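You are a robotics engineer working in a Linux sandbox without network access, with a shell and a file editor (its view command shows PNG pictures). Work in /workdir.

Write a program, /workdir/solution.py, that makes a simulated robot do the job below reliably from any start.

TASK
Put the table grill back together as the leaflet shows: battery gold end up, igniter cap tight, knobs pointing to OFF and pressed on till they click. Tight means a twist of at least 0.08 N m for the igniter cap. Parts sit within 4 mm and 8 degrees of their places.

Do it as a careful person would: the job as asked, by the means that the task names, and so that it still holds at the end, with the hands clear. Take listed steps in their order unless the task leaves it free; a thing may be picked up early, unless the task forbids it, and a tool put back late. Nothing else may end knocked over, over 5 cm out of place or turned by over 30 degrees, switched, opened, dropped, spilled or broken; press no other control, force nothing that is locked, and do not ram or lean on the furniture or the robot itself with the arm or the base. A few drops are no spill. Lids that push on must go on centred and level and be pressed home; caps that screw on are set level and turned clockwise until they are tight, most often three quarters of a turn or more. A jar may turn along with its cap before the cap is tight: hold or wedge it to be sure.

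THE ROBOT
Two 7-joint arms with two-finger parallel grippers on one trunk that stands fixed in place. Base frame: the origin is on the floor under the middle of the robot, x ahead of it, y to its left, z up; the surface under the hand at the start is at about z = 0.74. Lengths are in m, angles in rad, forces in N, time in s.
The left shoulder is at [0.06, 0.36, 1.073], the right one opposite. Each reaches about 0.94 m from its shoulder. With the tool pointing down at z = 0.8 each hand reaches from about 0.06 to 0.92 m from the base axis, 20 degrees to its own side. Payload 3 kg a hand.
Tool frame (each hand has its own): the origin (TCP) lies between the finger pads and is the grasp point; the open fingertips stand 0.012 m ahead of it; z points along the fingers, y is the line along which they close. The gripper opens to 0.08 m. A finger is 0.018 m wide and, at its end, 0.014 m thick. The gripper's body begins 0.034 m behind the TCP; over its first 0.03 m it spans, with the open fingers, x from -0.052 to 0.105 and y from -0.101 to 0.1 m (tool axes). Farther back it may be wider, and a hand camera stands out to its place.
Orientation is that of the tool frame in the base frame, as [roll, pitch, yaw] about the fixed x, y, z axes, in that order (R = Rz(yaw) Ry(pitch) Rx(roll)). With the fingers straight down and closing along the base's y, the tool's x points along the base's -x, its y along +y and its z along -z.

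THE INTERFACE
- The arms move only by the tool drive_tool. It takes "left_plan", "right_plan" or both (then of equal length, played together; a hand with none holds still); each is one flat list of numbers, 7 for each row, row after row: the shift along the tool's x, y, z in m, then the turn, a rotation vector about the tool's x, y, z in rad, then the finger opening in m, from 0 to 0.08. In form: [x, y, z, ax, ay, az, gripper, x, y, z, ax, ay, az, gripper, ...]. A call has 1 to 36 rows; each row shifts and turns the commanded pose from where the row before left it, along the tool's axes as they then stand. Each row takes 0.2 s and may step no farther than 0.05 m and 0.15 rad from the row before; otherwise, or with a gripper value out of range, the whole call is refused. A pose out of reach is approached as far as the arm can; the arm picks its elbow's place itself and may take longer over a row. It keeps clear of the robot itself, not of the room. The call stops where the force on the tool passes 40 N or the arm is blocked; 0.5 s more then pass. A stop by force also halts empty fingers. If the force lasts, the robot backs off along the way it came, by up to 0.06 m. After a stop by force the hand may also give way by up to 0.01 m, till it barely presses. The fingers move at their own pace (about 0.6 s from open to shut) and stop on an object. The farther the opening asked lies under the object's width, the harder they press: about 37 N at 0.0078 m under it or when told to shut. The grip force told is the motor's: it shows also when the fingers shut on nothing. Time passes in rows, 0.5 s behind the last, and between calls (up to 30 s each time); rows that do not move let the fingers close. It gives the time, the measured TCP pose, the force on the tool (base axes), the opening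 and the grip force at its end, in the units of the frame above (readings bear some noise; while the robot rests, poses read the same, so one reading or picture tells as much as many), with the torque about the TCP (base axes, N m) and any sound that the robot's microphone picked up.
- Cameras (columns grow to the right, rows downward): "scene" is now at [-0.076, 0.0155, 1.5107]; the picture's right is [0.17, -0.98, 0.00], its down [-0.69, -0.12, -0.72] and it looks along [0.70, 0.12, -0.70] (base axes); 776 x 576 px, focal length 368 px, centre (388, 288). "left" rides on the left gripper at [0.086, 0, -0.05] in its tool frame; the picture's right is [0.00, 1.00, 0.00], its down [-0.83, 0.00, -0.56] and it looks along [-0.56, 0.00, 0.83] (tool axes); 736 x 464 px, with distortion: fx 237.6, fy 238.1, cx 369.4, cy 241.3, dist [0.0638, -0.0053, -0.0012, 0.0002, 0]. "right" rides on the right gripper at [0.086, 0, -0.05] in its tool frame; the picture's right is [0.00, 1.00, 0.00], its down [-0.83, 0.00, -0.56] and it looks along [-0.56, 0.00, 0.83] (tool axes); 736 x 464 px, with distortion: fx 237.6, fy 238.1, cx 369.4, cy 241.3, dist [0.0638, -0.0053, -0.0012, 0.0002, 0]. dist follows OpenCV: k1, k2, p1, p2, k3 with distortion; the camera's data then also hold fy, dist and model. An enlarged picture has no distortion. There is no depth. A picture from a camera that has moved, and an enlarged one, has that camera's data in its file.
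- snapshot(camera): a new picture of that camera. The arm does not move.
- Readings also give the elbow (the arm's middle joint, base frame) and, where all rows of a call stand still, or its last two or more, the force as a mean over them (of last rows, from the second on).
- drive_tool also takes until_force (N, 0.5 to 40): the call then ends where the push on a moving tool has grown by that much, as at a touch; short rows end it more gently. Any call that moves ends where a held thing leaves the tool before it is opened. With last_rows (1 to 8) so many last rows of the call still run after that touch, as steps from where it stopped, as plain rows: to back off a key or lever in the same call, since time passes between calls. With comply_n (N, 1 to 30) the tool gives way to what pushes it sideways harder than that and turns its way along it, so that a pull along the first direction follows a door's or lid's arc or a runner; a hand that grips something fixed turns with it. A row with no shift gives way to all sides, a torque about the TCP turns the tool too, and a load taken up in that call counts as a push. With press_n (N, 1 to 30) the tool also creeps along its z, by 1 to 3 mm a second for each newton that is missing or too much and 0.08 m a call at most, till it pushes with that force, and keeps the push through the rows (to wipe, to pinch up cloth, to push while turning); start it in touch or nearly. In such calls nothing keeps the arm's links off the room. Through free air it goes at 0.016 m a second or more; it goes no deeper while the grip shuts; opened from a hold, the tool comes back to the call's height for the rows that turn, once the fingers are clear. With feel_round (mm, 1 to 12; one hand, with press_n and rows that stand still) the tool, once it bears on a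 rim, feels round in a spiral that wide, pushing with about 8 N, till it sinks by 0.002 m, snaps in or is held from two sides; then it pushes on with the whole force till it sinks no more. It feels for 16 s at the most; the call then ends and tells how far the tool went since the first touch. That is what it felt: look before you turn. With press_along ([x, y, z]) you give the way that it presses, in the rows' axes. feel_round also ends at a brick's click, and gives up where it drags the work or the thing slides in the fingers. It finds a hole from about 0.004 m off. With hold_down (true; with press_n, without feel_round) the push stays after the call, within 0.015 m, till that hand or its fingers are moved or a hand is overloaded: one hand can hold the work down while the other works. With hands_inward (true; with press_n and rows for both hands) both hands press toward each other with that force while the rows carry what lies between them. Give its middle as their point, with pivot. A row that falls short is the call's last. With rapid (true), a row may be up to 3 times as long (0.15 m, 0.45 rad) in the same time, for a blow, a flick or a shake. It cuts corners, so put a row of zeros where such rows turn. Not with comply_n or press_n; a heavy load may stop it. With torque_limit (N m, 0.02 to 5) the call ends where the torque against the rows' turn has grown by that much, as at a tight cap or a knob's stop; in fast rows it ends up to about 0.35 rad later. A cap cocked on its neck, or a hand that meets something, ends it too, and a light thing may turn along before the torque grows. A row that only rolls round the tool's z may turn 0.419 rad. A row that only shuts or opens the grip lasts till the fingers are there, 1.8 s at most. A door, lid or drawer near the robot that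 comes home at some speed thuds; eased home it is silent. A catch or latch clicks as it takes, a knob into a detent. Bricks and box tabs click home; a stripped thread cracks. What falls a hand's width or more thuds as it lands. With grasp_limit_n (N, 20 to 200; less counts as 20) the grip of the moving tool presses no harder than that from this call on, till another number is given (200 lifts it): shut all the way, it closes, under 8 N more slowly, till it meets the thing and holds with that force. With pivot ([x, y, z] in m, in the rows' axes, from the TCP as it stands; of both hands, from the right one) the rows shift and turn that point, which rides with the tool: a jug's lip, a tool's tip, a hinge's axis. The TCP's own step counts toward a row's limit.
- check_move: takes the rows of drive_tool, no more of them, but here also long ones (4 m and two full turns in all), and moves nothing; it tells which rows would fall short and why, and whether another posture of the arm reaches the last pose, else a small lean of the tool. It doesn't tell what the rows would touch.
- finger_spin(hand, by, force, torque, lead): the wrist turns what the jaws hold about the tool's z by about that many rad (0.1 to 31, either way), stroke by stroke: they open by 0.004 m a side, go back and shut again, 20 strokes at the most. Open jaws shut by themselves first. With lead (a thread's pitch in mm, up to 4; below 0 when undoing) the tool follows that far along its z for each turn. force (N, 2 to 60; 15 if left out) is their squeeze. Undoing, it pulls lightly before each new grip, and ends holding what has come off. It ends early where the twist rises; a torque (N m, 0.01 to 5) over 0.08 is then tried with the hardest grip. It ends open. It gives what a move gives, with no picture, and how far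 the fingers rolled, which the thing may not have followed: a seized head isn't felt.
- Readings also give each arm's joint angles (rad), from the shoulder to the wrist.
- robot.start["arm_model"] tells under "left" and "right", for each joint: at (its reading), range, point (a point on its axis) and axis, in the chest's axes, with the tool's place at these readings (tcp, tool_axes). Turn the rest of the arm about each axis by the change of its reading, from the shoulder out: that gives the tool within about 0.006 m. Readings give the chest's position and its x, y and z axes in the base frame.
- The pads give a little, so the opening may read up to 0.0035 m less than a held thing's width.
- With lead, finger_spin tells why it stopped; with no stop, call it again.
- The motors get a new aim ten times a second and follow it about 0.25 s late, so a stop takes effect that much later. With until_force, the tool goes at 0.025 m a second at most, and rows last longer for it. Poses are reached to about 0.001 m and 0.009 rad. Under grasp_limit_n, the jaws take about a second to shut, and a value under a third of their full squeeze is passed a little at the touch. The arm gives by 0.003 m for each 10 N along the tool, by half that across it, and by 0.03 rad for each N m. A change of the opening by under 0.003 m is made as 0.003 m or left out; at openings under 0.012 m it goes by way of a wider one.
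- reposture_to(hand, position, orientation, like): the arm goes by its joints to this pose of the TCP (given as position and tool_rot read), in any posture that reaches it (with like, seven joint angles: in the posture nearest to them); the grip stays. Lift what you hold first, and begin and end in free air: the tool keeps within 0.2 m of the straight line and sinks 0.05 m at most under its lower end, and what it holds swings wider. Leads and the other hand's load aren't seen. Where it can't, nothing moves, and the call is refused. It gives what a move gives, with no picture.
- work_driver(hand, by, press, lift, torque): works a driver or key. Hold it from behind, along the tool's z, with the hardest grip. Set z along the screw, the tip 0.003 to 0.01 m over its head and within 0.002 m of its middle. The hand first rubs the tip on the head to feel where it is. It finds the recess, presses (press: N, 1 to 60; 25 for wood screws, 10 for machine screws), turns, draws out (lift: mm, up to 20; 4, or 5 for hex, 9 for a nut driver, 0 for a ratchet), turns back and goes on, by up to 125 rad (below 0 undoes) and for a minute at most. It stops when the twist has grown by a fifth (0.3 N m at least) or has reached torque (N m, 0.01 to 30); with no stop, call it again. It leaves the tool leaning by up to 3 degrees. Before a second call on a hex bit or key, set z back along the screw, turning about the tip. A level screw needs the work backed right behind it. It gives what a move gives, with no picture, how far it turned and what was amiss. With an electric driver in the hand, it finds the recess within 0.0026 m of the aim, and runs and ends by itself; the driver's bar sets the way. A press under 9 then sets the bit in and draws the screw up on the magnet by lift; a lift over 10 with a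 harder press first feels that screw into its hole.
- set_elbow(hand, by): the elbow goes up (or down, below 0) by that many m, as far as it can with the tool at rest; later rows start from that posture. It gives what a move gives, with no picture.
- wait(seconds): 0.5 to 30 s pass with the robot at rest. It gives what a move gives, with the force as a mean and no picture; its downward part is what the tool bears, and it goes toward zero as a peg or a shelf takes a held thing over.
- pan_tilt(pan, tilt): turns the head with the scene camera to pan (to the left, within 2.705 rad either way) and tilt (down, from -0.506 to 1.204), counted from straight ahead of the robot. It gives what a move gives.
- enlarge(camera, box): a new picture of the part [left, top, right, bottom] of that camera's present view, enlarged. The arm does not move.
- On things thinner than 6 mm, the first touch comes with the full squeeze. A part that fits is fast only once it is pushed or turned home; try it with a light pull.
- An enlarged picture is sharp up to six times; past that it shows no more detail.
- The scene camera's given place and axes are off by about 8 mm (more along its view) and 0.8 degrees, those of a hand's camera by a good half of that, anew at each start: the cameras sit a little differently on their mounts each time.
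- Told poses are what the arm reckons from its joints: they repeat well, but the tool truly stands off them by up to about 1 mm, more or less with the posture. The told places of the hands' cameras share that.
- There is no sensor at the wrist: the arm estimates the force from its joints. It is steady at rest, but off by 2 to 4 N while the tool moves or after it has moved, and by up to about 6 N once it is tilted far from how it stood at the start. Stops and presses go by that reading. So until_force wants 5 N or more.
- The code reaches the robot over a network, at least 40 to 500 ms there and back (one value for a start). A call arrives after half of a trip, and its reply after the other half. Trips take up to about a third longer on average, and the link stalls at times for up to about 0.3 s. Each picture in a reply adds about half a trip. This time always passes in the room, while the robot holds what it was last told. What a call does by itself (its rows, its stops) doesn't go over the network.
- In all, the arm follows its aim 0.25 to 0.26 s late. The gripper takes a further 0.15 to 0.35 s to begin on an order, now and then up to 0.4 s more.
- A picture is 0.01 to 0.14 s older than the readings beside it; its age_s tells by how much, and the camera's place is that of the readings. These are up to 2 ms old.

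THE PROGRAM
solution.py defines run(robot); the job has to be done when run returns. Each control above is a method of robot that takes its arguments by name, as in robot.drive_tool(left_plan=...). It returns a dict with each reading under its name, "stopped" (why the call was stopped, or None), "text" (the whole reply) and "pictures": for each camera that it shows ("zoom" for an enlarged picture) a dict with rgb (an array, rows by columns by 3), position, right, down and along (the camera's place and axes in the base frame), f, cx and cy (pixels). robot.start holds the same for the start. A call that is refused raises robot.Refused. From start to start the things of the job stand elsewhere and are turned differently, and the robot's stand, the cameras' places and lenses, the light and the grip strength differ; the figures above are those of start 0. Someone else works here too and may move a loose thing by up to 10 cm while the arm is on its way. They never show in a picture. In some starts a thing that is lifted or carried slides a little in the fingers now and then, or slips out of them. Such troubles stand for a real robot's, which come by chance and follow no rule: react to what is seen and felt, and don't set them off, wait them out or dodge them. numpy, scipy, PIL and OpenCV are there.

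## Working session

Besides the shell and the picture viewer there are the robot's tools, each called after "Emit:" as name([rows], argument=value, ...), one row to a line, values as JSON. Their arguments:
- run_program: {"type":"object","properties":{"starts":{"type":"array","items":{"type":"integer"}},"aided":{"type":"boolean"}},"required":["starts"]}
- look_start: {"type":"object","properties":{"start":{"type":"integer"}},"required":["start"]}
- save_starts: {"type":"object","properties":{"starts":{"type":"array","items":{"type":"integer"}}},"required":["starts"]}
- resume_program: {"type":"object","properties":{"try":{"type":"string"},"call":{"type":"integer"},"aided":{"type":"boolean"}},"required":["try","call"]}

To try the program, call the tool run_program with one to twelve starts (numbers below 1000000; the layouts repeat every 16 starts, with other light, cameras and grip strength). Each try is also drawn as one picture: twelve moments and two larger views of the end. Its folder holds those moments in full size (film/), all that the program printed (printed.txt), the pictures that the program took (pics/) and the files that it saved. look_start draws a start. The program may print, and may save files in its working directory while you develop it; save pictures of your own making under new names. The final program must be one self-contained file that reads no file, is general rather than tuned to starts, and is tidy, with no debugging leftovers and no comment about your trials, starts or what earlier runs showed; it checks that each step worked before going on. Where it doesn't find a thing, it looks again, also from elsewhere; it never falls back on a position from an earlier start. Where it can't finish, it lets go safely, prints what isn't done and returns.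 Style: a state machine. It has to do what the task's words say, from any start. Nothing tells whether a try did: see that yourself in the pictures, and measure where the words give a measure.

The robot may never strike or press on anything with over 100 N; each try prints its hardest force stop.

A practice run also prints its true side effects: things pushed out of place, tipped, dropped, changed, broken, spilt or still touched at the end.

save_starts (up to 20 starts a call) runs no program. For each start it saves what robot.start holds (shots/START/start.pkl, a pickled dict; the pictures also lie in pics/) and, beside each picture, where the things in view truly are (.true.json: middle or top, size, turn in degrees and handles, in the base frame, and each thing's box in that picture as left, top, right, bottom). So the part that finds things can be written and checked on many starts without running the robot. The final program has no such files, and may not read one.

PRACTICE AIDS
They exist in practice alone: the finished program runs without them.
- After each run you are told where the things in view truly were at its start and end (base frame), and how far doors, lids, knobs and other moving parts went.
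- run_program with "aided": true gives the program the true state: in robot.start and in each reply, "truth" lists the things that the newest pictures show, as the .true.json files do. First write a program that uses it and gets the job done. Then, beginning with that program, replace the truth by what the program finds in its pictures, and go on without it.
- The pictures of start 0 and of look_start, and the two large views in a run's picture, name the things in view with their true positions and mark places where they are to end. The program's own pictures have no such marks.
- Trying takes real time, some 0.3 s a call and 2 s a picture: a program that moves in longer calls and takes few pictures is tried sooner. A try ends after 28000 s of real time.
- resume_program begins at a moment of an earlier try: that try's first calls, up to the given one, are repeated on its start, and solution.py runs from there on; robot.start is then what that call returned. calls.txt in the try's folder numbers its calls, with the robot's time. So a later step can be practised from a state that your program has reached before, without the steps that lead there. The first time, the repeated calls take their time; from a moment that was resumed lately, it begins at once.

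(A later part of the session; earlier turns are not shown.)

```bash
cd /workdir; sed -n 284,336p src/60_job.py; cat src/35_finder.py
```

```text
        for loose in bench.candidates(kind):
            goals = {seat: bench.goal(seat) for seat in empty if seat.kind is kind is loose[0].kind}
            if move := next_move(bench.things, loose, bench.outline, goals):
                self.move, self.hand, self.thing, self.seat = move, self.hands[move.hand], move.thing, move.place.seat
                self.thing.pose, self.thing.tries = move.pick.pose, self.thing.tries + 1
                return self.approach
        self.patience -= 4
        bench.forget(loose[0])
        raise Trouble(f"there is no way to move the {loose[0].kind.name}")

    def pull_grill(self):
        """Draws the grill by the neck of its igniter just far enough for the hands to get at all its seats."""
        bench, grill = self.bench, self.bench.grill
        picks = stands(Relief(bench.things), GRILL, grill.pose, GRILL.makeshifts)
        if not picks:
            raise Trouble("the grill is out of reach")
        name, grip = shortlist(picks)[0]
        hand = self.hand = self.hands[name]
        self.go(hand, shifted(grill.pose @ grip.pose, z=0.065), grip.opening)
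        if not bench.anchor(hand.look(corners_of(grill))) or not hand.sink(grill.pose @ grip.pose, 0.02, 0):
            raise Trouble("the grill is no longer where it was")
        hand.set_jaws(0, grasp_limit_n=200)
        hand.move(shifted(hand.pose, *-(1.1 * bench.out_of_reach() + 0.008) * grill.pose[:3, 0]), step=4 * MM)
        hand.set_jaws(grip.opening)
        hand.lift(0.08)
        return self.survey

    def approach(self):
        """Goes over the part and looks where exactly it and its neighbours lie."""
        bench, hand, thing, move = self.bench, self.hand, self.thing, self.move
        self.go(hand, shifted(thing.pose @ move.grip.pose, z=0.065), move.grip.opening)
        view = hand.look(corners_of(thing), 0.05)
        if not bench.follow(view, thing, 0.016, 0.1, 0.42 if bench.hard_to_see(thing) else 0.6, anchor=True):
            bench.forget(thing)
            raise Trouble(f"the {thing.kind.name} is no longer where it was")
        bench.refresh(view, without(bench.loose(), thing))
        cost, rise = rate(Relief(without(bench.things, thing)), hand.name, move.grip, thing.pose[None],
                          move.grip.opening, spare_depth(thing))
        move.pick = Stand(cost[0], thing.pose, rise[0])
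        if np.isinf(move.pick.cost):
            return self.choose
        return self.grasp if move.grip.width else self.slide

    def slide(self):
        """Draws the part along the table under the shut fingertips."""
        hand, thing, move = self.hand, self.thing, self.move
        tool = thing.pose @ move.grip.pose
        hand.sink(tool, 0.025 if thing.kind is CUP else 3 * MM, -2 * MM)
        if hand.pose[2, 3] > tool[2, 3] + 0.025:
            raise Trouble(f"something is in the way over the {thing.kind.name}")
        hand.press(8)
        start, way = hand.pose, (move.place.pose - thing.pose)[:2, 3]
        for share in np.linspace(0, 1, 2 + int(np.linalg.norm(way) / 0.06))[1:]:


# ---------------------------------------------------------------- spotting things by their colours

# Logarithms of red / green, green / blue and green, less those of the table: the mean and the spread.
HUES = np.array([[[0.00, 0.00, -0.05], [0.08, 0.05, 0.45]],  # TABLE
                 [[-0.42, -0.13, 0.45], [0.08, 0.05, 0.42]],  # STEEL
                 [[-0.36, -0.01, 0.60], [0.07, 0.04, 0.35]],  # BEIGE
                 [[-0.60, -0.35, -0.45], [0.12, 0.07, 0.35]],  # BLUE
                 [[-0.33, -0.14, -0.85], [0.16, 0.06, 0.30]],  # BLACK
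                 [[-0.05, 0.78, -0.10], [0.22, 0.20, 0.50]],  # GOLD
                 [[0.57, -0.07, -0.40], [0.18, 0.08, 0.35]],  # RED
                 [[-0.85, 0.22, -0.30], [0.20, 0.10, 0.35]],  # GREEN
                 [[-0.17, 0.22, 0.00], [0.08, 0.06, 0.35]]], np.float32)  # WOOD
# How a thing may lie: flat on the table, or else leaning on something or on top of it
FLAT = [frame()]
PROPPED = [frame([0, 0, 0.02])] + [frame(**{axis: angle}) for axis in ("pitch", "roll") for angle in (0.5, -0.5)]


def hues_of(rgb):
    tone = np.log(rgb.astype(np.float32) + 12)
    return np.dstack([tone[..., 0] - tone[..., 1], tone[..., 1] - tone[..., 2], tone[..., 1]])


def sunlit(rgb, hues, least):
    """Patches, of some pixels at least, where the table is so bright that its red is cut off."""
    red, green, _ = cv2.split(np.int16(rgb))
    labels = ndimage.label((red > 0.9 * GLARE) & (red - green > 18) & (np.abs(hues[..., 1]) < 0.17))[0]
    return (labels > 0) & (np.bincount(labels.ravel()) > least)[labels]


def table_outline(view):
    """The corners of the table's top, or None: an oblong of its size, redder just inside than just outside."""
    cell, rim, middle = 0.005, 4, view.ground(view.size / 2, TABLE_Z)[0]
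    redness = hues_of(view.rgb) @ [1, -0.7, 0]
    redness = np.float32(np.maximum(redness, np.percentile(redness, 35)))
    top = np.pad(np.ones(np.rint(2 * TABLE_SHAPE.high[:2] / cell).astype(int) + [5, 0], np.float32), rim)
    band = top - cv2.blur(top, (2 * rim + 1,) * 2, borderType=cv2.BORDER_CONSTANT)
    grid, guesses = np.mgrid[-0.7:0.9:cell, -1.1:1.1:cell, :1][..., 0].transpose(1, 2, 0), []
    for yaw in np.arange(-25, 26) * DEG:
        places = apply(frame(middle, yaw), grid)
        plan = cv2.remap(redness, np.float32(view.project(places)), None, cv2.INTER_LINEAR,
                         borderMode=cv2.BORDER_REPLICATE)
        _, score, _, (column, row) = cv2.minMaxLoc(cv2.filter2D(plan, -1, band))
        guesses.append((score, frame(places[row, column] + [0.012, 0, 0], yaw)))
    pose = max(guesses, key=lambda guess: guess[0])[1]
    support = fit([view], TABLE_SHAPE, pose, [0.02, 0.02, 0.02, 0, 0, 0.02], [0, 0, 0, 0.02, 0.02, 0])[1]
    LOG.append(f"table {support:.2f}")  #DEV
    return np.float32(apply(pose, TABLE_SHAPE.corners[4:])[:, :2]) if support > 0.5 else None


class Chart:
    """A reduced copy of a view, with the odds of each colour at each pixel, and the unexplained part of the table."""

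    def __init__(self, view, outline, zoom=0.5):
        self.view, self.zoom, self.scale = view, zoom, zoom * view.scale(view.ground(view.size / 2, TABLE_Z)[0])
        rgb = cv2.resize(view.rgb, None, fx=zoom, fy=zoom, interpolation=cv2.INTER_AREA)
        hues = hues_of(rgb)
        places = self.ground(np.indices(hues.shape[:2])[::-1].reshape(2, -1).T, TABLE_Z)[:, :2]
        shares = (places - outline[0]) @ inv(outline[[1, 3]] - outline[0])
        self.open = np.float32((np.abs(shares - 0.5) < 0.5).all(1).reshape(hues.shape[:2]))
        samples = hues[self.open >= self.open.max()]
        redness = samples[:, 0] - samples[:, 1]
        hues -= np.median(samples[redness > np.percentile(redness, 85) - 0.15], axis=0)
        odds = np.array([(1 + (((hues - mean) / spread) ** 2).sum(2) / 6) ** -5 for mean, spread in HUES])
        odds[TABLE, sunlit(rgb, hues, (0.07 * self.scale) ** 2)] = 5
        self.odds = odds / (odds.sum(0) + 2e-5)
        self.odds[BEIGE, rgb[..., 1] > GLARE] = 1 - self.odds[TABLE, rgb[..., 1] > GLARE]

    def project(self, points):
        return (self.view.project(points) + 0.5) * self.zoom - 0.5

    def ground(self, pixels, z):
        return self.view.ground((np.asarray(pixels) + 0.5) / self.zoom - 0.5, z)

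    def paint(self, canvas, shape, pose, corner=(0, 0)):
        def ahead(points):
            return (points - eye) @ along > 0.01

        along, eye = (inv(pose) @ self.view.pose)[:3, 2:].T
        for solid in sorted(shape.solids, key=lambda solid: -np.linalg.norm(solid.middle - eye) - solid.radius):
            points = solid.corners if ahead(solid.corners).all() else solid.surface(8 * MM)[0]
            pixels = np.clip(self.project(apply(pose, points[ahead(points)])) - corner, -9999, 9999)
            if len(pixels):
                cv2.fillConvexPoly(canvas, cv2.convexHull(np.int32(8 * pixels)), solid.colour, shift=3)
        return canvas

    def cover(self, shape, pose):
        """Marks the pixels of a known thing as explained."""
        drawn = self.paint(np.zeros(self.open.shape, np.uint8), shape, pose)
        self.open[cv2.dilate(drawn, None, iterations=2) > 0] = 0

    def match(self, shape, pose, reach):
        """Shifts a pose by up to reach (m) to where the colours agree best. Returns it with its score."""
        middle = apply(pose, shape.middle)
        scale = self.view.scale(middle) * self.zoom
        rim, reach = max(2, round(4 * MM * scale)), round(reach * scale)
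        pixels = self.project(apply(pose, shape.corners))
        low, high = np.floor(pixels.min(0)).astype(int) - rim, np.ceil(pixels.max(0)).astype(int) + rim
        if (high - low > 2 * self.view.size * self.zoom).any():
            return pose, 0.0
        drawn = self.paint(np.zeros((high - low)[::-1], np.uint8), shape, pose, low)
        halo = (cv2.dilate(drawn, None, iterations=rim) > 0) & (drawn == 0)

        def under(layer, mask):
            window = cv2.warpAffine(layer * self.open, np.c_[np.eye(2), reach - low], tuple(high - low + 2 * reach))
            return cv2.matchTemplate(window, mask.astype(np.float32), cv2.TM_CCORR)

        def mean(layer, mask):
            return under(layer, mask) / (0.9 * under(1, mask) + 0.1 * mask.sum() + 1e-3)

        colours, areas = np.unique(drawn[drawn > 0], return_counts=True)
        scores = sum(share * mean(0.6 * self.odds[colour] + 0.4 * (1 - self.odds[TABLE]), drawn == colour)
                     for colour, share in zip(colours, np.sqrt(areas) / np.sqrt(areas).sum()))
        scores -= 0.7 * mean(0.6 * self.odds[colours[areas.argmax()]] + 0.4 * (1 - self.odds[TABLE]), halo)
        _, score, _, shift = cv2.minMaxLoc(scores)
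        return shifted(pose, *self.ground(self.project(middle) + shift - reach, middle[2])[0] - middle), score


def within(outline, place):
    """How far a place lies inside a polygon."""
    return cv2.pointPolygonTest(outline, (float(place[0]), float(place[1])), True)


def identify(chart, kind, pixel, blockers, spans, props):
    """The best pose of a kind whose spotting colour shows at a pixel: its worth, the pose, and its edges' support."""
    points, _, colours = kind.shape.surface(6 * MM)
    mark = points[colours == kind.colour]
    reach = 0.3 * np.ptp(mark, axis=0).max() + 5 * MM
    step = min(0.35, 14 * MM / np.ptp(points, axis=0).max()) if kind.shape.high[2] < 0.08 else 0.2
    sweep, matches = 2 * math.pi / kind.turns, []
    for yaw, prop in itertools.product(np.linspace(0, sweep, math.ceil(sweep / step), endpoint=False), props):
        floor = TABLE_Z + HOLDER_FLOOR * (kind is BATTERY) - min((points @ prop[2, :3]).min(), 0)
        pose = frame([0, 0, floor], yaw) @ prop
        anchor = apply(pose, mark.mean(0))
        matches.append(chart.match(kind.shape, shifted(pose, *chart.ground(pixel, anchor[2])[0] - anchor), reach))
    matches.sort(key=lambda match: -match[1])
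    if matches[0][1] < 0.3:
        return 0.0, None, 0.0

    def refined(guess, wide):
        view, tilt = chart.view, 0.25 * (props is PROPPED)
        shifts = np.multiply(spans, [wide, wide, 2.5 if tilt else 1])
        pose, support = fit([view], kind.shape, guess, [*shifts, tilt, tilt, step * (kind.turns <= 4)],
                            blockers=blockers)
        looks = chart.match(kind.shape, pose, 0)[1] + 0.3 * hole_vote(view, kind, pose, blockers)
        if not tilt:
            pose = frame(view.ground(view.project(pose[:3, 3]), guess[2, 3])[0], yaw_of(pose))
        return 0.7 * looks + support - 0.6 * tilt, pose, support

    results = [refined(pose, 1) for pose, score in matches[:3 + len(props)] if score > matches[0][1] - 0.12]
    best = max(results, key=lambda result: result[0])[1]
    if kind is GRATE:  # it looks much the same some bars farther on
        results += [refined(best @ frame([0, bars * BAR_PITCH * MM, 0]), 1) for bars in (-3, -2, -1, 1, 2, 3)]
        best = max(results, key=lambda result: result[0])[1]
    results += [refined(best @ frame(yaw=yaw), 2) for yaw in ((0, math.pi) if kind.turns == 1 else (0,))]
    return max(results, key=lambda result: result[0])


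def spot(chart, wanted, known, spans=(0.006, 0.006, 0)):
    """Finds things of the wanted kinds (a list with repeats) among the unexplained pixels of a chart.

    Only a hand's camera is near enough to make out parts that have tumbled.
    """
    found, wanted, view = [], list(wanted), chart.view
    for colour in (GREEN, GOLD, BLUE, WOOD, BEIGE, BLACK, STEEL):
        beds = {GOLD: (GRATE, TRAY), BLUE: (GRATE,)}.get(colour, ())  # a part that has fallen on these still stands out
        for shape, pose in bodies(thing for thing in known if thing.kind not in beds) + view.blockers:
            if colour != GREEN:
                chart.cover(shape, pose)
        untried = np.ones_like(chart.open)
        for _ in range(len(wanted) + (3 if view.hand else 6)):
            kinds = [kind for kind in dict.fromkeys(wanted + TUMBLED * bool(view.hand))
                     if kind.part in wanted and kind.colour == colour]
            if not kinds:
                break
            size = min(min((kind.shape.high - kind.shape.low)[:2]) for kind in kinds) * chart.scale
            density = cv2.GaussianBlur(chart.odds[colour] * chart.open, (0, 0), 0.3 * size) * untried
            _, peak, _, pixel = cv2.minMaxLoc(density)
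            if peak < (0.2 if view.hand else 0.12):
                break
            results, blockers = [], bodies(known + found)
            for props in (FLAT, PROPPED) if view.hand else (FLAT,):
                results += [(*identify(chart, kind, pixel, blockers, spans, props), kind) for kind in kinds]
                worth, pose, support, kind = max(results, key=lambda result: result[0])
                if not 0.6 < worth < 1.22:
                    break
            LOG.append((NAME(kind), round(peak, 2), round(worth, 2), round(support, 2), pose is not None and pose[:3, 3].round(3).tolist() + [round(tilt_of(pose) / DEG)], *([" ".join(f"{NAME(r[3])[-2:]}:{r[0]:.2f}/{r[2]:.2f}" for r in sorted(results, key=lambda r: -r[0])[:3])] if view.hand else [])))  #DEV
            if worth < 1.02 or support < 0.6:
                cv2.circle(untried, pixel, round(0.6 * size), 0, -1)
                continue
            chart.cover(kind.shape, pose)
            if view.inside(view.project(apply(pose, kind.shape.points))).mean() > 0.9:
                found.append(Thing(kind, pose))
                found[-1].log = LOG[-1] if view.hand else LOG.pop()  #DEV
                wanted.remove(kind.part)
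    return found
def NAME(k): return k.name + ("" if not k.then else " " + "-+"[int(k.rest[2, :3].sum() > 0)] + "xyz"[np.abs(k.rest[2, :3]).argmax()])  #DEV
ALL = [GRILL, LEAFLET, HOLDER, CUP, BURNER, TRAY, BRIQUETTE, GRATE, BATTERY, CAP, KNOB] + TUMBLED  #DEV
LOG=[]  #DEV
```

```bash
cd /workdir; cat src/20_shapes.py src/25_kinds.py
```

```text
# ---------------------------------------------------------------- the grill, its parts and the hand

PANEL_X, STEM_Y, BAY_X, BAY_Y, POCKET, BAR_PITCH = -85.8, 76.0, 38.0, 56.6, 38.47, 13.86  # mm
HOLDER_FLOOR = 4 * MM
# Where holes are, and which way they face
BURNER_HOLES = [(x, 8.9 * y, 18.7, 0, y, 0.87) for x in np.linspace(-40.2, 55.2, 16) for y in (0.5, -0.5)]
BRIQUETTE_HOLES = [(x, y, 23.6, 0, 0, 1) for x in (4, -4) for y in (6, -6)]


def chamfered(x0, x1, y0, y1, z0, z1, dx=0.0, dy=0.0, traced="all"):
    """A wall whose top is cut back by dx at the side x1 and by dy at the side y1."""
    cut_x, cut_y = x1 - math.copysign(dx, x1 - x0), y1 - math.copysign(dy, y1 - y0)
    return Solid([oblong(abs(x - x0), abs(y - y0), z, (x0 + x) / 2, (y0 + y) / 2)
                  for x, y, z in ((x1, y1, z0), (x1, y1, z1 - 3), (cut_x, cut_y, z1))], STEEL, traced)


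def grill_shape():
    """The origin lies on the table under the middle; x points to the back, where OFF is."""
    solids = [box(-121.5, -46, -115.2, 115.2, 10, 59.6, traced="top"),
              box(-46, 122, -115.9, 115.9, 10, 28, traced="none"),
              box(-11, 87, -21.3, 21.3, 28, 31.9, traced="top"),
              post([(11, 59.8), (11, 71.8)], BLACK, x=PANEL_X),
              post([(9.1, 71.8), (9.1, 72)], BLACK, "top", x=PANEL_X)]
    for side in (1, -1):
        y = side * STEM_Y
        solids += [chamfered(-46, 122, side * 115.9, side * 111.9, 28, 97, dy=1.7, traced="top"),
                   post([(8, 59.6), (8, 61)], BLACK, "top", PANEL_X, y),
                   post([(3.1, 61), (3.1, 69.6), (2.05, 71.6)], GOLD, "outline", PANEL_X, y, 16),
                   Solid([[[-68.5, y, z], [-63, y - 2.6, z], [-63, y + 2.6, z]] for z in (59.6, 59.9)], RED, "top")]
    for outer, wall, edge, notch in ((-46, -42, -31.9, 10.75), (122, 118, 107.9, 5.85)):
        solids += [chamfered(outer, wall, -115.9, 115.9, 28, 97, dx=1.7, traced="top"),
                   box(wall, edge, -17.9, 17.9, 82.1, 87.5), box(wall, edge, -1.4, 1.4, 87.5, 96, traced="none")]
        for side in (1, -1):
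            solids += [box(wall, edge, side * 93.9, side * 111.9, 82.1, 87.5)]
            solids += [chamfered(wall, edge, side * y0, side * y1, 28, top, dy=2) for y0, y1, top in (
                (26.7, 30.6, 62.5), (86.6, 82.6, 62.5), (30.6, BAY_Y - notch, 54.6), (82.6, BAY_Y + notch, 54.6))]
    return Shape(solids, 2.0)


def tray_shape():
    solids = [box(-78.5, 78.5, -25, 25, 0, 4, BLUE, "outline")]
    solids += [box(-78.5, 78.5, side * 21.7, side * 25, 4, 11.7, BLUE) for side in (1, -1)]
    return Shape(solids + [box(k * POCKET - 1.55, k * POCKET + 1.55, -21.7, 21.7, 4, 11.7, BLUE) for k in range(-2, 3)])


def briquette_shape():
    body = Solid([oblong(30, 37.5, 0), oblong(33, 40.8, 3.3), oblong(33, 40.8, 17.2), oblong(18.3, 24.5, 23.5)], BEIGE)
    return Shape([body] + [post([(1.8, 23.5), (1.8, 23.7)], BLACK, "top", x, y, 12)
                           for x, y, *_ in BRIQUETTE_HOLES], 1.0)


def grate_shape():
    """The handle is on the side -y."""
    solids = [box(-35, 35, -51.2, -45.8, 19.4, 33.4)]
    for end in (1, -1):
        solids += [box(end * 71.6, end * 78.4, -53.8, 53.8, 0, 5.8),
                   box(end * 30, end * 35, -51.2, -45.8, 6, 19.4, traced="none")]
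    return Shape(solids + [rod([(1.8, -72), (1.8, 72)], (k - 3.5) * BAR_PITCH, 5.1, 12, 0.3) for k in range(8)])


GRILL_SHAPE, TRAY_SHAPE, BRIQUETTE_SHAPE, GRATE_SHAPE = grill_shape(), tray_shape(), briquette_shape(), grate_shape()
TABLE_SHAPE = Shape([box(-350, 350, -600, 600, -30, 0, TABLE)], 6.0)
LEAFLET_SHAPE = Shape([Solid([oblong(1, 420, 3), oblong(1, 420, 257, 159)], STEEL, "outline")], 4.0)
CUP_SHAPE = Shape([Solid([oblong(89.7, 35.8, z, corner=4.4) for z in (0, 21.6)], traced="top"),
                   Solid([oblong(86.8, 33.3, z, corner=3.1) for z in (21.6, 21.8)], traced="top")])
BURNER_SHAPE = Shape([box(-78.3, -56.9, -9.6, 9.6, 0, 20.4, GOLD), box(64.2, 78.4, -4.7, 4.7, 0, 14.4),
                      rod([(8.9, -56.9), (8.9, 61.6), (7.8, 64.2)], 0, 11, 24, 0.6)])
BATTERY_SHAPE = Shape([post([(5.3, 0), (6.8, 1.5), (6.8, 34.2)], GREEN, "outline"),
                       post([(6.9, 34.5), (6.9, 49.2)], GOLD), post([(2.6, 49.2), (2.6, 50.7)], count=16)], 1.0)
HOLDER_SHAPE = Shape([box(-22.4, 22.4, -22.4, 22.4, 0, 19.7, WOOD)])
CAP_SHAPE = Shape([post([(15.45, 0), (15.45, 25.8), (14, 28.9)], BLACK), post([(9, 29.1), (8.55, 32)], RED)], 1.0)
KNOB_SHAPE = Shape([post([(17, 0), (17, 11.6)], BLACK), box(1.9, 15.3, -2.15, 2.15, 27.2, 27.4, traced="top"),
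                    Solid([oblong(31.4, 11, 11.6, corner=1), oblong(31.4, 11, 26.2, corner=1),
                           oblong(29.4, 9, 27.2, corner=0.3)], BLACK, "outline")], 1.0)


@functools.cache
def hand_shape(opening):
    """The palm and the fingers at an opening (mm), in the tool's axes. Only the black pads are traced."""
    solids = [Solid([oblong(37, 200, -34), oblong(43, 203, -40), oblong(64, 204, -100)], traced="none")]
    for side in (1, -1):
        for colour, rings in ((BLACK, [(17.4, 0, 9.4, 9.9), (17.4, 0, 9.4, -5.3)]),
                              (STEEL, [(16.4, 9.9, 14, 9.9), (16.4, 9.9, 15.5, -5)]),
                              (STEEL, [(17.4, 8.2, 15.5, -5), (21, 17, 26, -23)]),
                              (STEEL, [(21, 17, 26, -23), (21, 17, 26, -34)])):
            solids.append(Solid([oblong(width, outer - inner, z, 0, side * (opening + inner + outer) / 2)
                                 for width, inner, outer, z in rings], colour, "all" if colour == BLACK else "none"))
    return Shape(solids, 1.0)


@functools.cache
def hand_hull(opening):
    """Points, with normals, on the room that the hand needs at an opening (mm)."""
    camera = [(95, -43), (113, -69), (87, -88), (68, -60)]
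    finger = [(17.6, 0, 14.2, 13.4), (21, 4, 25.4, -23), (21, 4, 26, -34)]
    parts = [Solid([oblong(width, outer - inner, z, 0, side * (opening + inner + outer) / 2)
                    for width, inner, outer, z in finger]).surface(3 * MM) for side in (1, -1)]
    parts += [solid.surface(6 * MM) for solid in (
        Solid([oblong(38, 203, -32.3), oblong(46, 206, -40), oblong(68, 208, -100)]), box(-55, -26, -21, 21, -82, -43),
        box(25, 80, -12, 12, -90, -64), Solid([[[x, y, z] for x, z in camera] for y in (-16, 16)]))]
    parts.append(post([(50, -100), (95, -118), (95, -165)], count=16).surface(15 * MM))
    return tuple(map(np.vstack, zip(*parts)))


# ---------------------------------------------------------------- how the parts are held and where they go

FINGERS_DOWN = np.diag([-1.0, 1.0, -1.0])
TIP = 12.4 * MM


def tool_pose(place, heading=0.0, roll=0.0, lean=0.0):
    """Fingers down and closing along y; then leant about that line (tips forward), rolled and turned."""
    pose = frame(place)
    pose[:3, :3] = Rotation.from_euler("ZXY", [heading, roll, -lean]).as_matrix() @ FINGERS_DOWN
    return pose


@dataclass(eq=False)
class Grip:
    pose: np.ndarray  # of the tool, in the part's axes
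    width: float
    opening: float
    cost: float


@dataclass(eq=False)
class Kind:
    """A sort of thing, lying a certain way up."""
    name: str
    shape: Shape
    colour: int  # by which it is spotted
    turns: int = 1  # it is the same again after this share of a full turn
    grips: list = field(default_factory=list)
    tops: list = field(default_factory=list)  # spots (mm) by which fingertips can slide it along
    entry: float = 0.0  # this far over its seat it first meets its guides
    drop: float = 0.0  # it may be let go this far over its seat
    makeshifts: list = field(default_factory=list)  # grips for when none of the proper ones will do
    then: "Kind" = None  # if the part has tumbled: how it lies after the next turn toward upright,
    tipping: np.ndarray = None  # the pose, in the axes of that, in which it is let go,
    rest: np.ndarray = field(default_factory=frame)  # and the part's own axes

    @property
    def part(self):
        return self.then.part if self.then else self

    def likes(self, pose):
        """The poses that are as good as this one."""
        return [pose @ frame(yaw=2 * math.pi * k / self.turns) for k in range(self.turns)]


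@dataclass(eq=False)
class Thing:
    kind: Kind
    pose: np.ndarray
    tries: int = 0  # to move it


def corners_of(thing):
    return apply(thing.pose, thing.kind.shape.corners)


def bodies(things):
    return [(thing.kind.shape, thing.pose) for thing in things]


def grips(width, floor, yaws=(0,), offsets=(0,), leans=range(-35, 36, 5), y=0.0, balance=0.0, cost=0.0):
    """Grips across a width (mm) with the fingers' lowest corner at the height floor, offset along the part's x."""
    made = []
    for yaw, offset, lean, gap in itertools.product(yaws, offsets, leans, (6, 3.5)):
        sine = math.sin(lean * DEG)
        tips = frame([offset * MM, y * MM, 0], yaw * DEG) @ tool_pose(
            [8 * sine * MM, 0, (floor + 9 * abs(sine)) * MM], lean=lean * DEG)
        made.append(Grip(tips @ frame([0, 0, -TIP]), width * MM, max(width + 2 * gap, 13) * MM,
                         cost + (lean / 30) ** 2 + ((offset - balance) / 45) ** 2 + 0.4 * (gap < 6)))
    return made


def rolled(upright, height, angle):
    """The same grips, also rolled both ways round a tube that lies along x at that height (mm)."""
    axis = frame([0, 0, height * MM])
    return [Grip(axis @ frame(roll=roll) @ inv(axis) @ grip.pose, grip.width, grip.opening, grip.cost + abs(roll))
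            for grip in upright for roll in (0, angle * DEG, -angle * DEG)]


def tumbled(then, up, short, turns, proper, makeshifts=()):
    """The kind of a part that lies with its direction up on top.

    A turn that raises the side +x makes it lie as then; it falls the last degrees (short) by itself.
    """
    up, next_up = unit(np.array(up, float)), then.rest[2, :3]
    across, rest = unit(np.cross(up, next_up)), np.eye(4)
    rest[:3, :3] = np.cross(across, up), across, up
    corners = apply(rest, then.part.shape.corners)
    rest[:3, 3] = -corners.min(0) - np.ptp(corners, axis=0) * [0.5, 0.5, 0]
    shape, tipping = then.part.shape.turned_over(rest), then.rest @ inv(rest) @ frame(pitch=short * DEG)
    tipping[2, 3] -= apply(tipping, shape.corners)[:, 2].min()
    tops = [(0, 0, shape.high[2] / MM)] if shape.high[2] < 0.05 else []
    return Kind(then.name, shape, then.colour, turns, proper, tops, 0, 4 * MM, makeshifts, then, tipping, rest)


def turning_grips(width, floor, *offsets, y=0.0):
    return grips(width, floor, (0, 180), offsets, range(-55, 56, 5), y, offsets[0])


GRILL = Kind("grill", GRILL_SHAPE, STEEL, makeshifts=grips(22, 62, offsets=(PANEL_X,), balance=PANEL_X))
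LEAFLET = Kind("leaflet", LEAFLET_SHAPE, STEEL)
HOLDER = Kind("battery holder", HOLDER_SHAPE, WOOD, 4)
CUP = Kind("grease cup", CUP_SHAPE, STEEL, 2, grips(35.8, 8, offsets=range(-30, 31, 10)), [(0, 0, 1)],
           4 * MM, 12 * MM, rolled(grips(41, 12, offsets=(-38, -30, 30, 38)), 15, 12))
BURNER = Kind("burner", BURNER_SHAPE, GOLD, 1,
              rolled(grips(17.9, 6.5, (0, 180), range(-42, 29, 14), balance=-10), 11, 8), [(-10, 0, 20)],
              23 * MM, 19 * MM, grips(19.4, 6, (0, 180), (-66,)))
TRAY = Kind("tray", TRAY_SHAPE, BLUE, 2, grips(49.8, 2, offsets=range(-60, 61, 15)),
            [(k * POCKET, 0, 4) for k in (-1.5, -0.5, 0.5, 1.5)], 8 * MM, 6 * MM)
BRIQUETTE = Kind("briquette", BRIQUETTE_SHAPE, BEIGE, 2,
                 grips(40.9, 7, offsets=(-8, 0, 8)) + grips(33.1, 7, (90,), cost=0.5),
                 [(0, y, 23.5) for y in (0, 4, -4)], 8 * MM, 4.5 * MM,
                 [grip for yaw in range(0, 180, 10)
                  for grip in grips(np.abs(frame(yaw=yaw * DEG)[0, :2]) @ (40.9, 33.1), 7, (yaw,), cost=0.5)])
GRATE = Kind("grate", GRATE_SHAPE, STEEL, 1, grips(5.2, 17, (0, 180), range(-24, 25, 12), y=-48.6),
             [(0, 14, 7.1), (55, 14, 7.1), (-55, 14, 7.1)], 10 * MM, 2 * MM)
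BATTERY = Kind("battery", BATTERY_SHAPE, GREEN, 24, grips(14, 37), [], 39 * MM, 15 * MM)
CAP = Kind("igniter cap", CAP_SHAPE, BLACK, 24, grips(30.9, 13), [], 11 * MM)
KNOB = Kind("knob", KNOB_SHAPE, BLACK, 1, grips(11, 13, (0, 180)), [(0, 0, 27.2)], 10 * MM, 0,
            grips(34, 2.5, range(0, 360, 15), cost=0.5))
RAKE_GRIPS = [grip for grip in grips(5.2, 17, (0, 180), (-24, 24), range(-50, 51, 5), y=-48.6)
              if grip.pose[0, 2] * np.sign(grip.pose[0, 3]) < -0.2]
CUP_ON_END = tumbled(CUP, (1, 0, 0), 0, 1, turning_grips(35.8, 58, 5))
BURNER_ON_END = tumbled(BURNER, (1, 0, 0), 0, 1, turning_grips(17.9, 116, 5))
TRAY_ON_END = tumbled(TRAY, (1, 0, 0), 0, 1, turning_grips(49.8, 116, 8))
BRIQUETTE_ON_SIDE = tumbled(BRIQUETTE, (1, 0, 0), 15, 1, turning_grips(40.9, 11, 5), grips(23.5, 10, (90, 270)))
CAP_ON_SIDE = tumbled(CAP, (1, 0, 0), 10, 1, turning_grips(30.9, 4, 3), grips(32, 4, (90, 270)))
TUMBLED = [
    CUP_ON_END, BURNER_ON_END, TRAY_ON_END, BRIQUETTE_ON_SIDE, CAP_ON_SIDE,
    tumbled(CUP_ON_END, (0, 1, 0), 0, 2, turning_grips(21.8, 20, 37), grips(21.8, 22, offsets=(-37, 0, 37))),
    tumbled(CUP_ON_END, (0, 0, -1), 0, 2, turning_grips(35.8, 4, 15, 30), CUP.grips),
    tumbled(TRAY_ON_END, (0, 0, -1), 0, 2, turning_grips(49.8, 2, 25, 45), TRAY.grips),
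    *(tumbled(BURNER_ON_END, up, 0, 1, turning_grips(17.9, 2, 25, 45, y=-0.8 * up[1]),
              grips(17.9, 3, (0, 180), (-40, -10), y=-0.8 * up[1])) for up in ((0, 1, 0), (0, -1, 0), (0, 0, -1))),
    tumbled(BRIQUETTE, (0, 1, 0), 15, 1, turning_grips(33.1, 14, 5), grips(23.5, 14, (90, 270))),
    tumbled(BRIQUETTE_ON_SIDE, (0, 0, -1), 5, 2, turning_grips(40.9, 5, 7), grips(33.1, 7, (90,))),
    tumbled(CAP_ON_SIDE, (0, 0, -1), 10, 24, turning_grips(30.9, 10, 1)),
    tumbled(BATTERY, (1, 0, 0), 0, 1, turning_grips(14, 1.5, 14),
            grips(14, 3, (0, 180), range(-24, 25, 12)) + grips(50.7, 2, (90, 270))),
    *(tumbled(KNOB, (0, side * 0.785, -0.62), 43, 1, turning_grips(34, 7, 2), grips(34, 7, (90, 270)))
      for side in (1, -1)),
    *(tumbled(KNOB, (side, 0, 0), 30, 1, turning_grips(34, 7, -6), grips(27.2, 7, (90, 270))) for side in (1, -1))]


@dataclass(eq=False)
class Seat:
    kind: Kind
    pose: np.ndarray  # in the axes of the grill, or of the part on the seat that it lies in
    within: "Seat" = None
    thing: Thing = None


def leaflet_seats():
    """Every part's place, in the order of the leaflet's steps."""
    def seat(kind, x, y, z, yaw=0.0, within=None):
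        return Seat(kind, frame(np.array([x, y, z]) * MM, yaw), within)

    trays = [seat(TRAY, BAY_X, y, 54.8) for y in (BAY_Y, -BAY_Y)]
    return [seat(CUP, BAY_X, 0, 28), seat(BURNER, BAY_X, BAY_Y, 31), seat(BURNER, BAY_X, -BAY_Y, 31), *trays,
            *[seat(BRIQUETTE, (k - 1.5) * POCKET, 0, 4, within=tray) for tray in trays for k in range(4)],
            seat(GRATE, BAY_X, BAY_Y, 87.8, math.pi), seat(GRATE, BAY_X, -BAY_Y, 87.8),
            seat(BATTERY, PANEL_X, 0, 33.5), seat(CAP, PANEL_X, 0, 60),
            seat(KNOB, PANEL_X, STEM_Y, 61.5), seat(KNOB, PANEL_X, -STEM_Y, 61.5)]
```

```bash
cd /workdir; cat src/30_vision.py src/50_robot.py
```

```text
# ---------------------------------------------------------------- pictures

GLARE = 238  # brighter pixels have lost their colour and their detail


class View:
    """An enlarged picture (they have no distortion), the pose of its camera, and the hand that blocks part of it."""

    def __init__(self, picture, mount=np.eye(4)):
        self.rgb, self.hand, self.blockers = np.asarray(picture["rgb"]), None, []
        self.f, self.centre = picture["f"], np.array([picture["cx"], picture["cy"]]) - 0.5
        self.size = np.array(self.rgb.shape[1::-1])
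        self.told = camera_pose(picture)
        self.pose = self.told @ mount
        self.tone = cv2.GaussianBlur(np.log(self.rgb.astype(np.float32) + 25), (0, 0), 1.0)

    def edge_gaps(self):
        """For each of eight directions, how far each pixel lies from an edge that faces that way."""
        dx, dy = (cv2.Sobel(self.tone, cv2.CV_32F, *order, scale=500) for order in ((1, 0), (0, 1)))
        strongest = (dx ** 2 + dy ** 2).argmax(2)[..., None]
        dx, dy = (np.take_along_axis(slope, strongest, 2)[..., 0] for slope in (dx, dy))
        edges = cv2.Canny(dx.astype(np.int16), dy.astype(np.int16), 50, 90, L2gradient=True) > 0
        sector = np.arctan2(dy, dx) * 8 / math.pi
        return np.array([cv2.distanceTransform(np.uint8(~edges | (np.abs((sector - k + 4) % 8 - 4) > 1.1)),
                                               cv2.DIST_L2, 3) for k in range(8)])

    def project(self, points):
        local = apply(inv(self.pose), points)
        return self.centre + self.f * local[..., :2] / np.maximum(local[..., 2:], 1e-3)

    def inside(self, pixels, border=0):
        return ((pixels > border) & (pixels < self.size - 1 - border)).all(-1)

    def shows(self, points, blockers):
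        """Which of the points are in the picture, and not behind the hand or other bodies."""
        shown = self.inside(self.project(points), 4)
        for shape, pose in [*blockers, *self.blockers]:
            shown[shown] = ~shape.hides(apply(inv(pose), points[shown]), apply(inv(pose), self.pose[:3, 3]))
        return shown

    def ground(self, pixels, z):
        """Where the rays through these pixels meet the height z."""
        pixels = np.atleast_2d(pixels)
        rays = np.c_[(pixels - self.centre) / self.f, np.ones(len(pixels))] @ self.pose[:3, :3].T
        return self.pose[:3, 3] + rays * ((z - self.pose[2, 3]) / np.minimum(rays[:, 2:], -1e-3))

    def scale(self, points):
        """Pixels per metre at a point, or at each of several."""
        return self.f / np.maximum(apply(inv(self.pose), points)[..., 2], 0.02)


def camera_pose(picture):
    pose = np.eye(4)
    pose[:3, :3] = Rotation.from_matrix(np.array([picture[k] for k in ("right", "down", "along")]).T).as_matrix()
    pose[:3, 3] = picture["position"]
    return pose


class Trace:
    """The visible edge samples of a shape in a view, to be matched with the picture's edges."""

    def __init__(self, view, shape, pose, blockers=(), most=900):
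        self.view, index = view, shape.seen_from(apply(inv(pose), view.pose[:3, 3]))
        index = index[view.shows(apply(pose, shape.points[index]), blockers)]
        self.index = index[np.linspace(0, len(index) - 1, min(most, len(index))).astype(int)]
        self.points, self.along = shape.points[self.index], shape.along[self.index]
        self.scale = view.scale(apply(pose, self.points))

    def scan(self, pose, reach):
        """Contrast peaks across each edge, up to reach pixels to both sides."""
        self.pixels = self.view.project(apply(pose, self.points))
        tangent = unit(self.view.project(apply(pose, self.points + MM * self.along)) - self.pixels)
        self.normal = tangent[:, ::-1] * [1, -1]
        steps, profile = np.arange(-math.ceil(reach) - 2, math.ceil(reach) + 3), 0
        for slide in (-3, -1, 1, 3):
            spots = (self.pixels + slide * tangent)[:, None] + steps[:, None] * self.normal[:, None]
            profile = profile + cv2.remap(self.view.tone, spots.astype(np.float32), None, cv2.INTER_LINEAR,
                                          borderMode=cv2.BORDER_REPLICATE) / 4
        self.glare = profile[..., 1].min(1) > math.log(GLARE + 25)
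        slope = np.linalg.norm(np.gradient(profile, axis=1), axis=2)
        before, after = np.roll(slope, 1, 1), np.roll(slope, -1, 1)
        peak = (slope > before) & (slope >= after)
        peak[:, [0, -1]] = False
        self.fine = steps + np.where(peak, 0.5 * (after - before) / (2 * slope - before - after + 1e-9), 0)
        self.peaks = np.where(peak, slope ** 2 / (slope ** 2 + 0.035 ** 2), 0)

    def match(self, pose, reach):
        """Ties each sample to the likeliest edge of the picture within reach (m)."""
        reach = np.maximum(reach * self.scale, 2.0)[:, None]
        self.scan(pose, reach.max())
        best = (self.peaks * np.exp(-2 * (self.fine / reach) ** 2)).argmax(1)
        rows = np.arange(len(best))
        self.weight = self.peaks[rows, best]
        self.found = self.pixels + self.fine[rows, best][:, None] * self.normal

    def misses(self, pose):
        """How far (m) each sample lies from the edge that it is tied to."""
        return ((self.view.project(apply(pose, self.points)) - self.found) * self.normal).sum(1) / self.scale

    def hits(self, pose):
        """Which of the samples lie on a clear edge. Those in glare count half."""
        limit = np.maximum(0.4 * MM, 1.2 / self.scale)
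        self.match(pose, 2 * limit)
        return np.maximum((np.abs(self.misses(pose)) < limit) & (self.weight > 0.2), self.glare / 2)

    def linearise(self, pose, nudged, size):
        """Notes how the samples move toward each of some poses, a small share (size) of the way out."""
        self.scan(pose, 0)
        self.rates = np.array([self.view.project(apply(other, self.points)) - self.pixels for other in nudged]) / size
        return (self.rates * self.normal).sum(2)

    def scores(self, grid, blur):
        """How near to edges the samples lie, for each mix (a row of the grid) of those moves."""
        sector = np.rint(np.arctan2(*self.normal.T[::-1]) * 8 / math.pi).astype(int) % 8
        u, v = (np.clip(self.pixels[:, k] + grid @ self.rates[..., k] + 0.5, 0, self.view.size[k] - 1).astype(int)
                for k in (0, 1))
        return np.exp(-0.5 * (self.view.edge_gaps[sector, v, u] / blur) ** 2).sum(1)


def traces_of(views, shape, pose, blockers, most):
    traces = [Trace(view, shape, pose, blockers, most // len(views)) for view in views]
    return [trace for trace in traces if len(trace.index) >= 25]


def search(traces, pose, pivot, spans):
    """The best pose within some shifts and turns (spans, along the axes of the pivot frame), coarse to fine."""
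    def moved(twist):
        return pivot @ nudge(twist) @ inv(pivot) @ pose

    axes = np.diag(spans)[spans > 0]
    across = np.hstack([trace.linearise(pose, [moved(1e-3 * axis) for axis in axes], 1e-3) for trace in traces])
    sweeps = np.sqrt(np.mean(across ** 2, axis=1)) + 1e-6
    step = finest = max(0.3 * MM * max(trace.scale.mean() for trace in traces), 0.8)
    while np.prod(2 * np.ceil(sweeps / step) + 1) > 16000:
        step *= 1.15
    counts = np.ceil(sweeps / step).astype(int)
    grid, cell = np.array(list(itertools.product(*[np.linspace(-1, 1, 2 * n + 1) for n in counts]))), 1 / counts
    while True:
        scores = np.hstack([sum(trace.scores(batch, 0.6 * (step + finest)) for trace in traces)
                            for batch in batches(grid, 500)]) / across.shape[1]
        grid = grid[np.argsort(0.01 * (grid ** 2).sum(1) - scores)[:40]]
        if step <= finest:
            return moved(grid[0] @ axes)
        step, cell = step / 2, cell / 2
        around = np.array(list(itertools.product((-1, 0, 1), repeat=len(axes)))) * cell
        grid = np.unique((grid[:, None] + around).reshape(-1, len(axes)).round(6), axis=0)


def settle(views, shape, pose, guess, play, blockers, pivot):
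    """Draws a pose onto the nearest edges, held to the guess by springs as soft as the play."""
    def moved(values):
        return pivot @ nudge(values @ np.diag(play)[play > 0]) @ inv(pivot) @ guess

    def misses(pose):
        return np.concatenate([trace.misses(pose) for trace in traces])

    values = twist_of(inv(pivot) @ pose @ inv(guess) @ pivot)[play > 0] / play[play > 0]
    traces, springs = traces_of(views, shape, pose, blockers, 900), np.eye(len(values))
    if not traces:
        return pose, 0.0
    for reach in (1.4 * MM, 0.9 * MM, 0.6 * MM):
        for trace in traces:
            trace.match(pose, reach)
        weight, scale = np.hstack([(trace.weight, trace.scale) for trace in traces])
        blur = np.maximum(reach / 4, 0.6 / scale)
        for _ in range(4):
            now = misses(pose)
            rates = np.array([misses(moved(values + 0.01 * axis)) - now for axis in springs]) / 0.01
            pulls = rates * weight / (1 + (now / blur) ** 2) / (4 * blur) ** 2
            values = values - np.linalg.solve(pulls @ rates.T + springs, pulls @ now + values)
            pose = moved(values)
    return pose, float(np.concatenate([trace.hits(pose) for trace in traces]).mean())


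def likeliest(fits):
    """Of fits in the order of how likely they were beforehand, a later one wins only if it is clearly better."""
    return functools.reduce(lambda best, other: other if other[1] > best[1] + 0.05 else best, fits)


def fit(views, shape, guess, spans, slack=np.zeros(6), blockers=(), pivot=None):
    """Fits a shape to some pictures. Returns the pose and the share of its edges that were found.

    spans are the shifts and turns that are searched; slack is the play left in the other directions.
    """
    spans, pose = np.array(spans, float), guess
    pivot = frame(apply(guess, shape.middle)) if pivot is None else pivot
    for part in (1, 0.2) if spans[3:].max() > 0.1 else (1,):
        traces = traces_of(views, shape, pose, blockers, 300)
        if not traces:
            return guess, 0.0
        pose = search(traces, pose, pose @ inv(guess) @ pivot, part * spans)
    play = np.maximum(spans, slack)
    return likeliest([settle(views, shape, guess, guess, np.minimum(play, [MM] * 3 + [0.02] * 3), blockers, pivot),
                      settle(views, shape, pose, guess, play, blockers, pivot)])


def hole_vote(view, kind, pose, blockers):
    """Outlines hardly tell which way up a part lies. From -1 to 1: does a close view show holes where they belong?"""
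    holes = np.array({BURNER: BURNER_HOLES, BRIQUETTE: BRIQUETTE_HOLES}.get(kind.part, [])).reshape(-1, 6)
    pose = pose @ kind.rest
    points, normals = apply(pose, holes[:, :3] * MM), holes[:, 3:] @ pose[:3, :3].T
    points = points[((unit(view.pose[:3, 3] - points) * normals).sum(1) > 0.4) & view.shows(points, blockers)]
    if not len(points) or not view.hand:
        return 0.0
    spots = points[:, None] + np.array([-3.2, 3.2, -1, 0, 1])[:, None] * MM * pose[:3, 0]
    tones = cv2.remap(view.tone[..., 1], np.float32(view.project(spots)), None, cv2.INTER_LINEAR)
    return np.sign(tones[:, :2].min(1) - tones[:, 2:].min(1) - 0.05).sum() / (len(points) + len(holes) / 4)


# ---------------------------------------------------------------- the robot

PLAIN_POSTURE = [-0.8, 0.2, 0.0, 1.7, 0.0, 1.25, -0.8]  # of a parked arm, elbow up


class Trouble(Exception):
    """A step has not gone as it should."""


class Link:
    """The robot's controls, and its newest readings."""

    def __init__(self, robot):
        self.robot, self.readings = robot, robot.start

    def call(self, control, **arguments):
        try:
            reply = getattr(self.robot, control)(**arguments)
        except self.robot.Refused as refusal:
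            raise Trouble(f"{control} was refused: {refusal}") from None
        if "left_position" in reply:
            self.readings = reply
        return reply


class Camera:
    """mount is the step from where the robot says that the camera is to where it truly is."""

    def __init__(self, link, name, carrier=frame):
        self.link, self.name, self.carrier, self.mount = link, name, carrier, np.eye(4)
        self.lens = link.robot.start["pictures"][name]
        self.bracket = inv(carrier()) @ camera_pose(self.lens)

    def look(self, points, margin=0.0):
        """An enlarged picture of some points, with a margin (m) round them."""
        size = np.array(np.shape(self.lens["rgb"])[1::-1])
        local = apply(inv(self.carrier() @ self.bracket @ self.mount), points)
        rays = np.vstack([(local[:, :2] + shift) / np.maximum(local[:, 2:], 0.02) for shift in (margin, -margin)])
        spread = 1 + self.lens.get("dist", [0])[0] * (rays ** 2).sum(1, keepdims=True)
        pixels = np.clip(self.lens["f"] * rays * spread + [self.lens["cx"], self.lens["cy"]], 0, size)
        half = size / 2 * max(*np.ptp(pixels, axis=0) / size, 0.2)
        middle = np.clip((pixels.min(0) + pixels.max(0)) / 2, half, size - half)
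        reply = self.link.call("enlarge", camera=self.name, box=[round(v) for v in (*middle - half, *middle + half)])
        return View(reply["pictures"]["zoom"], self.mount)


class Hand:
    """drift is the step from where the robot says that the tool is to where its camera last showed it to be."""

    def __init__(self, link, name):
        self.link, self.name, self.opening, self.drift = link, name, 0.08, np.zeros(3)
        self.camera = Camera(link, name, lambda: self.pose)
        self.home = tool_pose([0.5, 0.8 * SIDES[name], 1.12])

    def reading(self, what):
        return self.link.readings[f"{self.name}_{what}"]

    @property
    def pose(self):
        return frame(self.reading("position") + self.drift, *self.reading("tool_rot")[::-1])

    @property
    def width(self):
        return self.reading("gripper_width")

    @property
    def holds(self):
        return self.opening == 0 and self.width > 1.5 * MM

    @property
    def twist(self):
        """How far the upper arm or the forearm is rolled out of the plain posture."""
        angles = self.reading("joint angles")
        return max(abs(angles[2]), 0.7 * abs(angles[4]))

    @property
    def body(self):
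        return hand_shape(round(self.width / MM)), self.pose

    def look(self, points, margin=0.0):
        self.link.call("wait", seconds=0.5)
        view = self.camera.look(points, margin)
        view.hand, view.pose, view.blockers = self, shifted(view.pose, *self.drift), [self.body]
        return view

    def correct(self, view, error):
        """Notes that the hand, and so its newest view, truly stand off by so much."""
        self.drift = self.drift + error
        view.pose, view.blockers = shifted(view.pose, *error), [self.body]

    def raise_elbow(self):
        """Keeps the elbow from sagging sideways, off the table and where the arm knows its pose best."""
        axis = unit(wrist(self.name, self.pose[None])[0] - shoulder(self.name))
        swing = np.cross(axis, self.reading("elbow") - shoulder(self.name))
        sag = np.linalg.norm(swing) - swing @ unit(np.cross(axis, [0, 0, 1]))
        if sag > 0.3 * np.linalg.norm(swing) and wrist_bend(self.name, self.pose[None])[0] > 0.1:
            self.link.call("set_elbow", hand=self.name, by=float(sag))

    def drive(self, rows, **options):
        """Plays rows, in as many calls as they need. Returns whether they ran to their end."""
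        for first in range(0, len(rows), 36):
            plan = {f"{self.name}_plan": [float(value) for row in rows[first:first + 36] for value in row]}
            if self.link.call("drive_tool", **plan, **options)["stopped"]:
                return False
        return True

    def move(self, *poses, step=0.04, turn=0.14, opening=None, **options):
        """Goes straight from pose to pose. A new opening holds from the first of them on."""
        here, rows = self.pose, []
        for pose in poses:
            twist = twist_of(inv(here) @ pose)
            count = max(1, math.ceil(max(np.divide(apart(here, pose), (step, turn)))))
            rows += [[*twist_of(inv(nudge(twist * k / count)) @ nudge(twist * (k + 1) / count)), self.opening]
                     for k in range(count)]
            here, self.opening = pose, self.opening if opening is None else opening
        return self.drive(rows, **options)

    def stay(self, rows=1, **options):
        return self.drive([[0] * 6 + [self.opening]] * rows, **options)

    def set_jaws(self, opening, **options):
        self.opening = min(opening, 0.08)
        self.stay(**options)

    def pressing(self, force):
        return {"press_n": force, "press_along": [float(value) for value in -self.pose[2, :3]]}

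    def press(self, force, **options):
        """Pushes straight down. Returns whether that made something click."""
        self.stay(10, **self.pressing(force), **options)
        return any(sound in self.link.readings["text"].partition("heard:")[2] for sound in ("snap", "click"))

    def lift(self, height, step=0.015):
        return self.move(shifted(self.pose, z=height), step=step)

    def sink(self, target, near, height):
        """Comes down to a height over a pose, slowly once near, but stops at a touch. Returns whether it is down."""
        above = shifted(target, z=max(self.pose[2, 3] - target[2, 3], near))
        if self.move(above, shifted(target, z=near), step=5 * MM, until_force=8):
            self.move(shifted(target, z=height), step=min(2 * MM, (near - height) / 5), until_force=8)
        return self.pose[2, 3] < target[2, 3] + height + 2.5 * MM

    def park(self, relief):
        """Goes out of the scene camera's view, and back into the arm's plain posture."""
        arrived = apart(self.pose, self.home)[0] < 0.03 or self.travel(self.home, relief)
        self.drift = np.zeros(3)
        if (self.twist > 0.35 or not arrived) and self.pose[2, 3] > OVER_GRILL + 0.06:
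            self.link.call("reposture_to", hand=self.name, position=self.home[:3, 3].tolist(),
                           orientation=[math.pi, 0.0, math.pi], like=PLAIN_POSTURE)

    def travel(self, target, relief, opening=None, load=None):
        """Goes to a pose through free air. Returns whether it got there."""
        if not load:
            self.raise_elbow()
        poses = route(self.name, self.pose, target, max(self.width, opening or 0), relief, load)
        self.move(*poses, opening=opening)
        distance, angle = apart(self.pose, target)
        return distance < 0.012 and angle < 0.05
```

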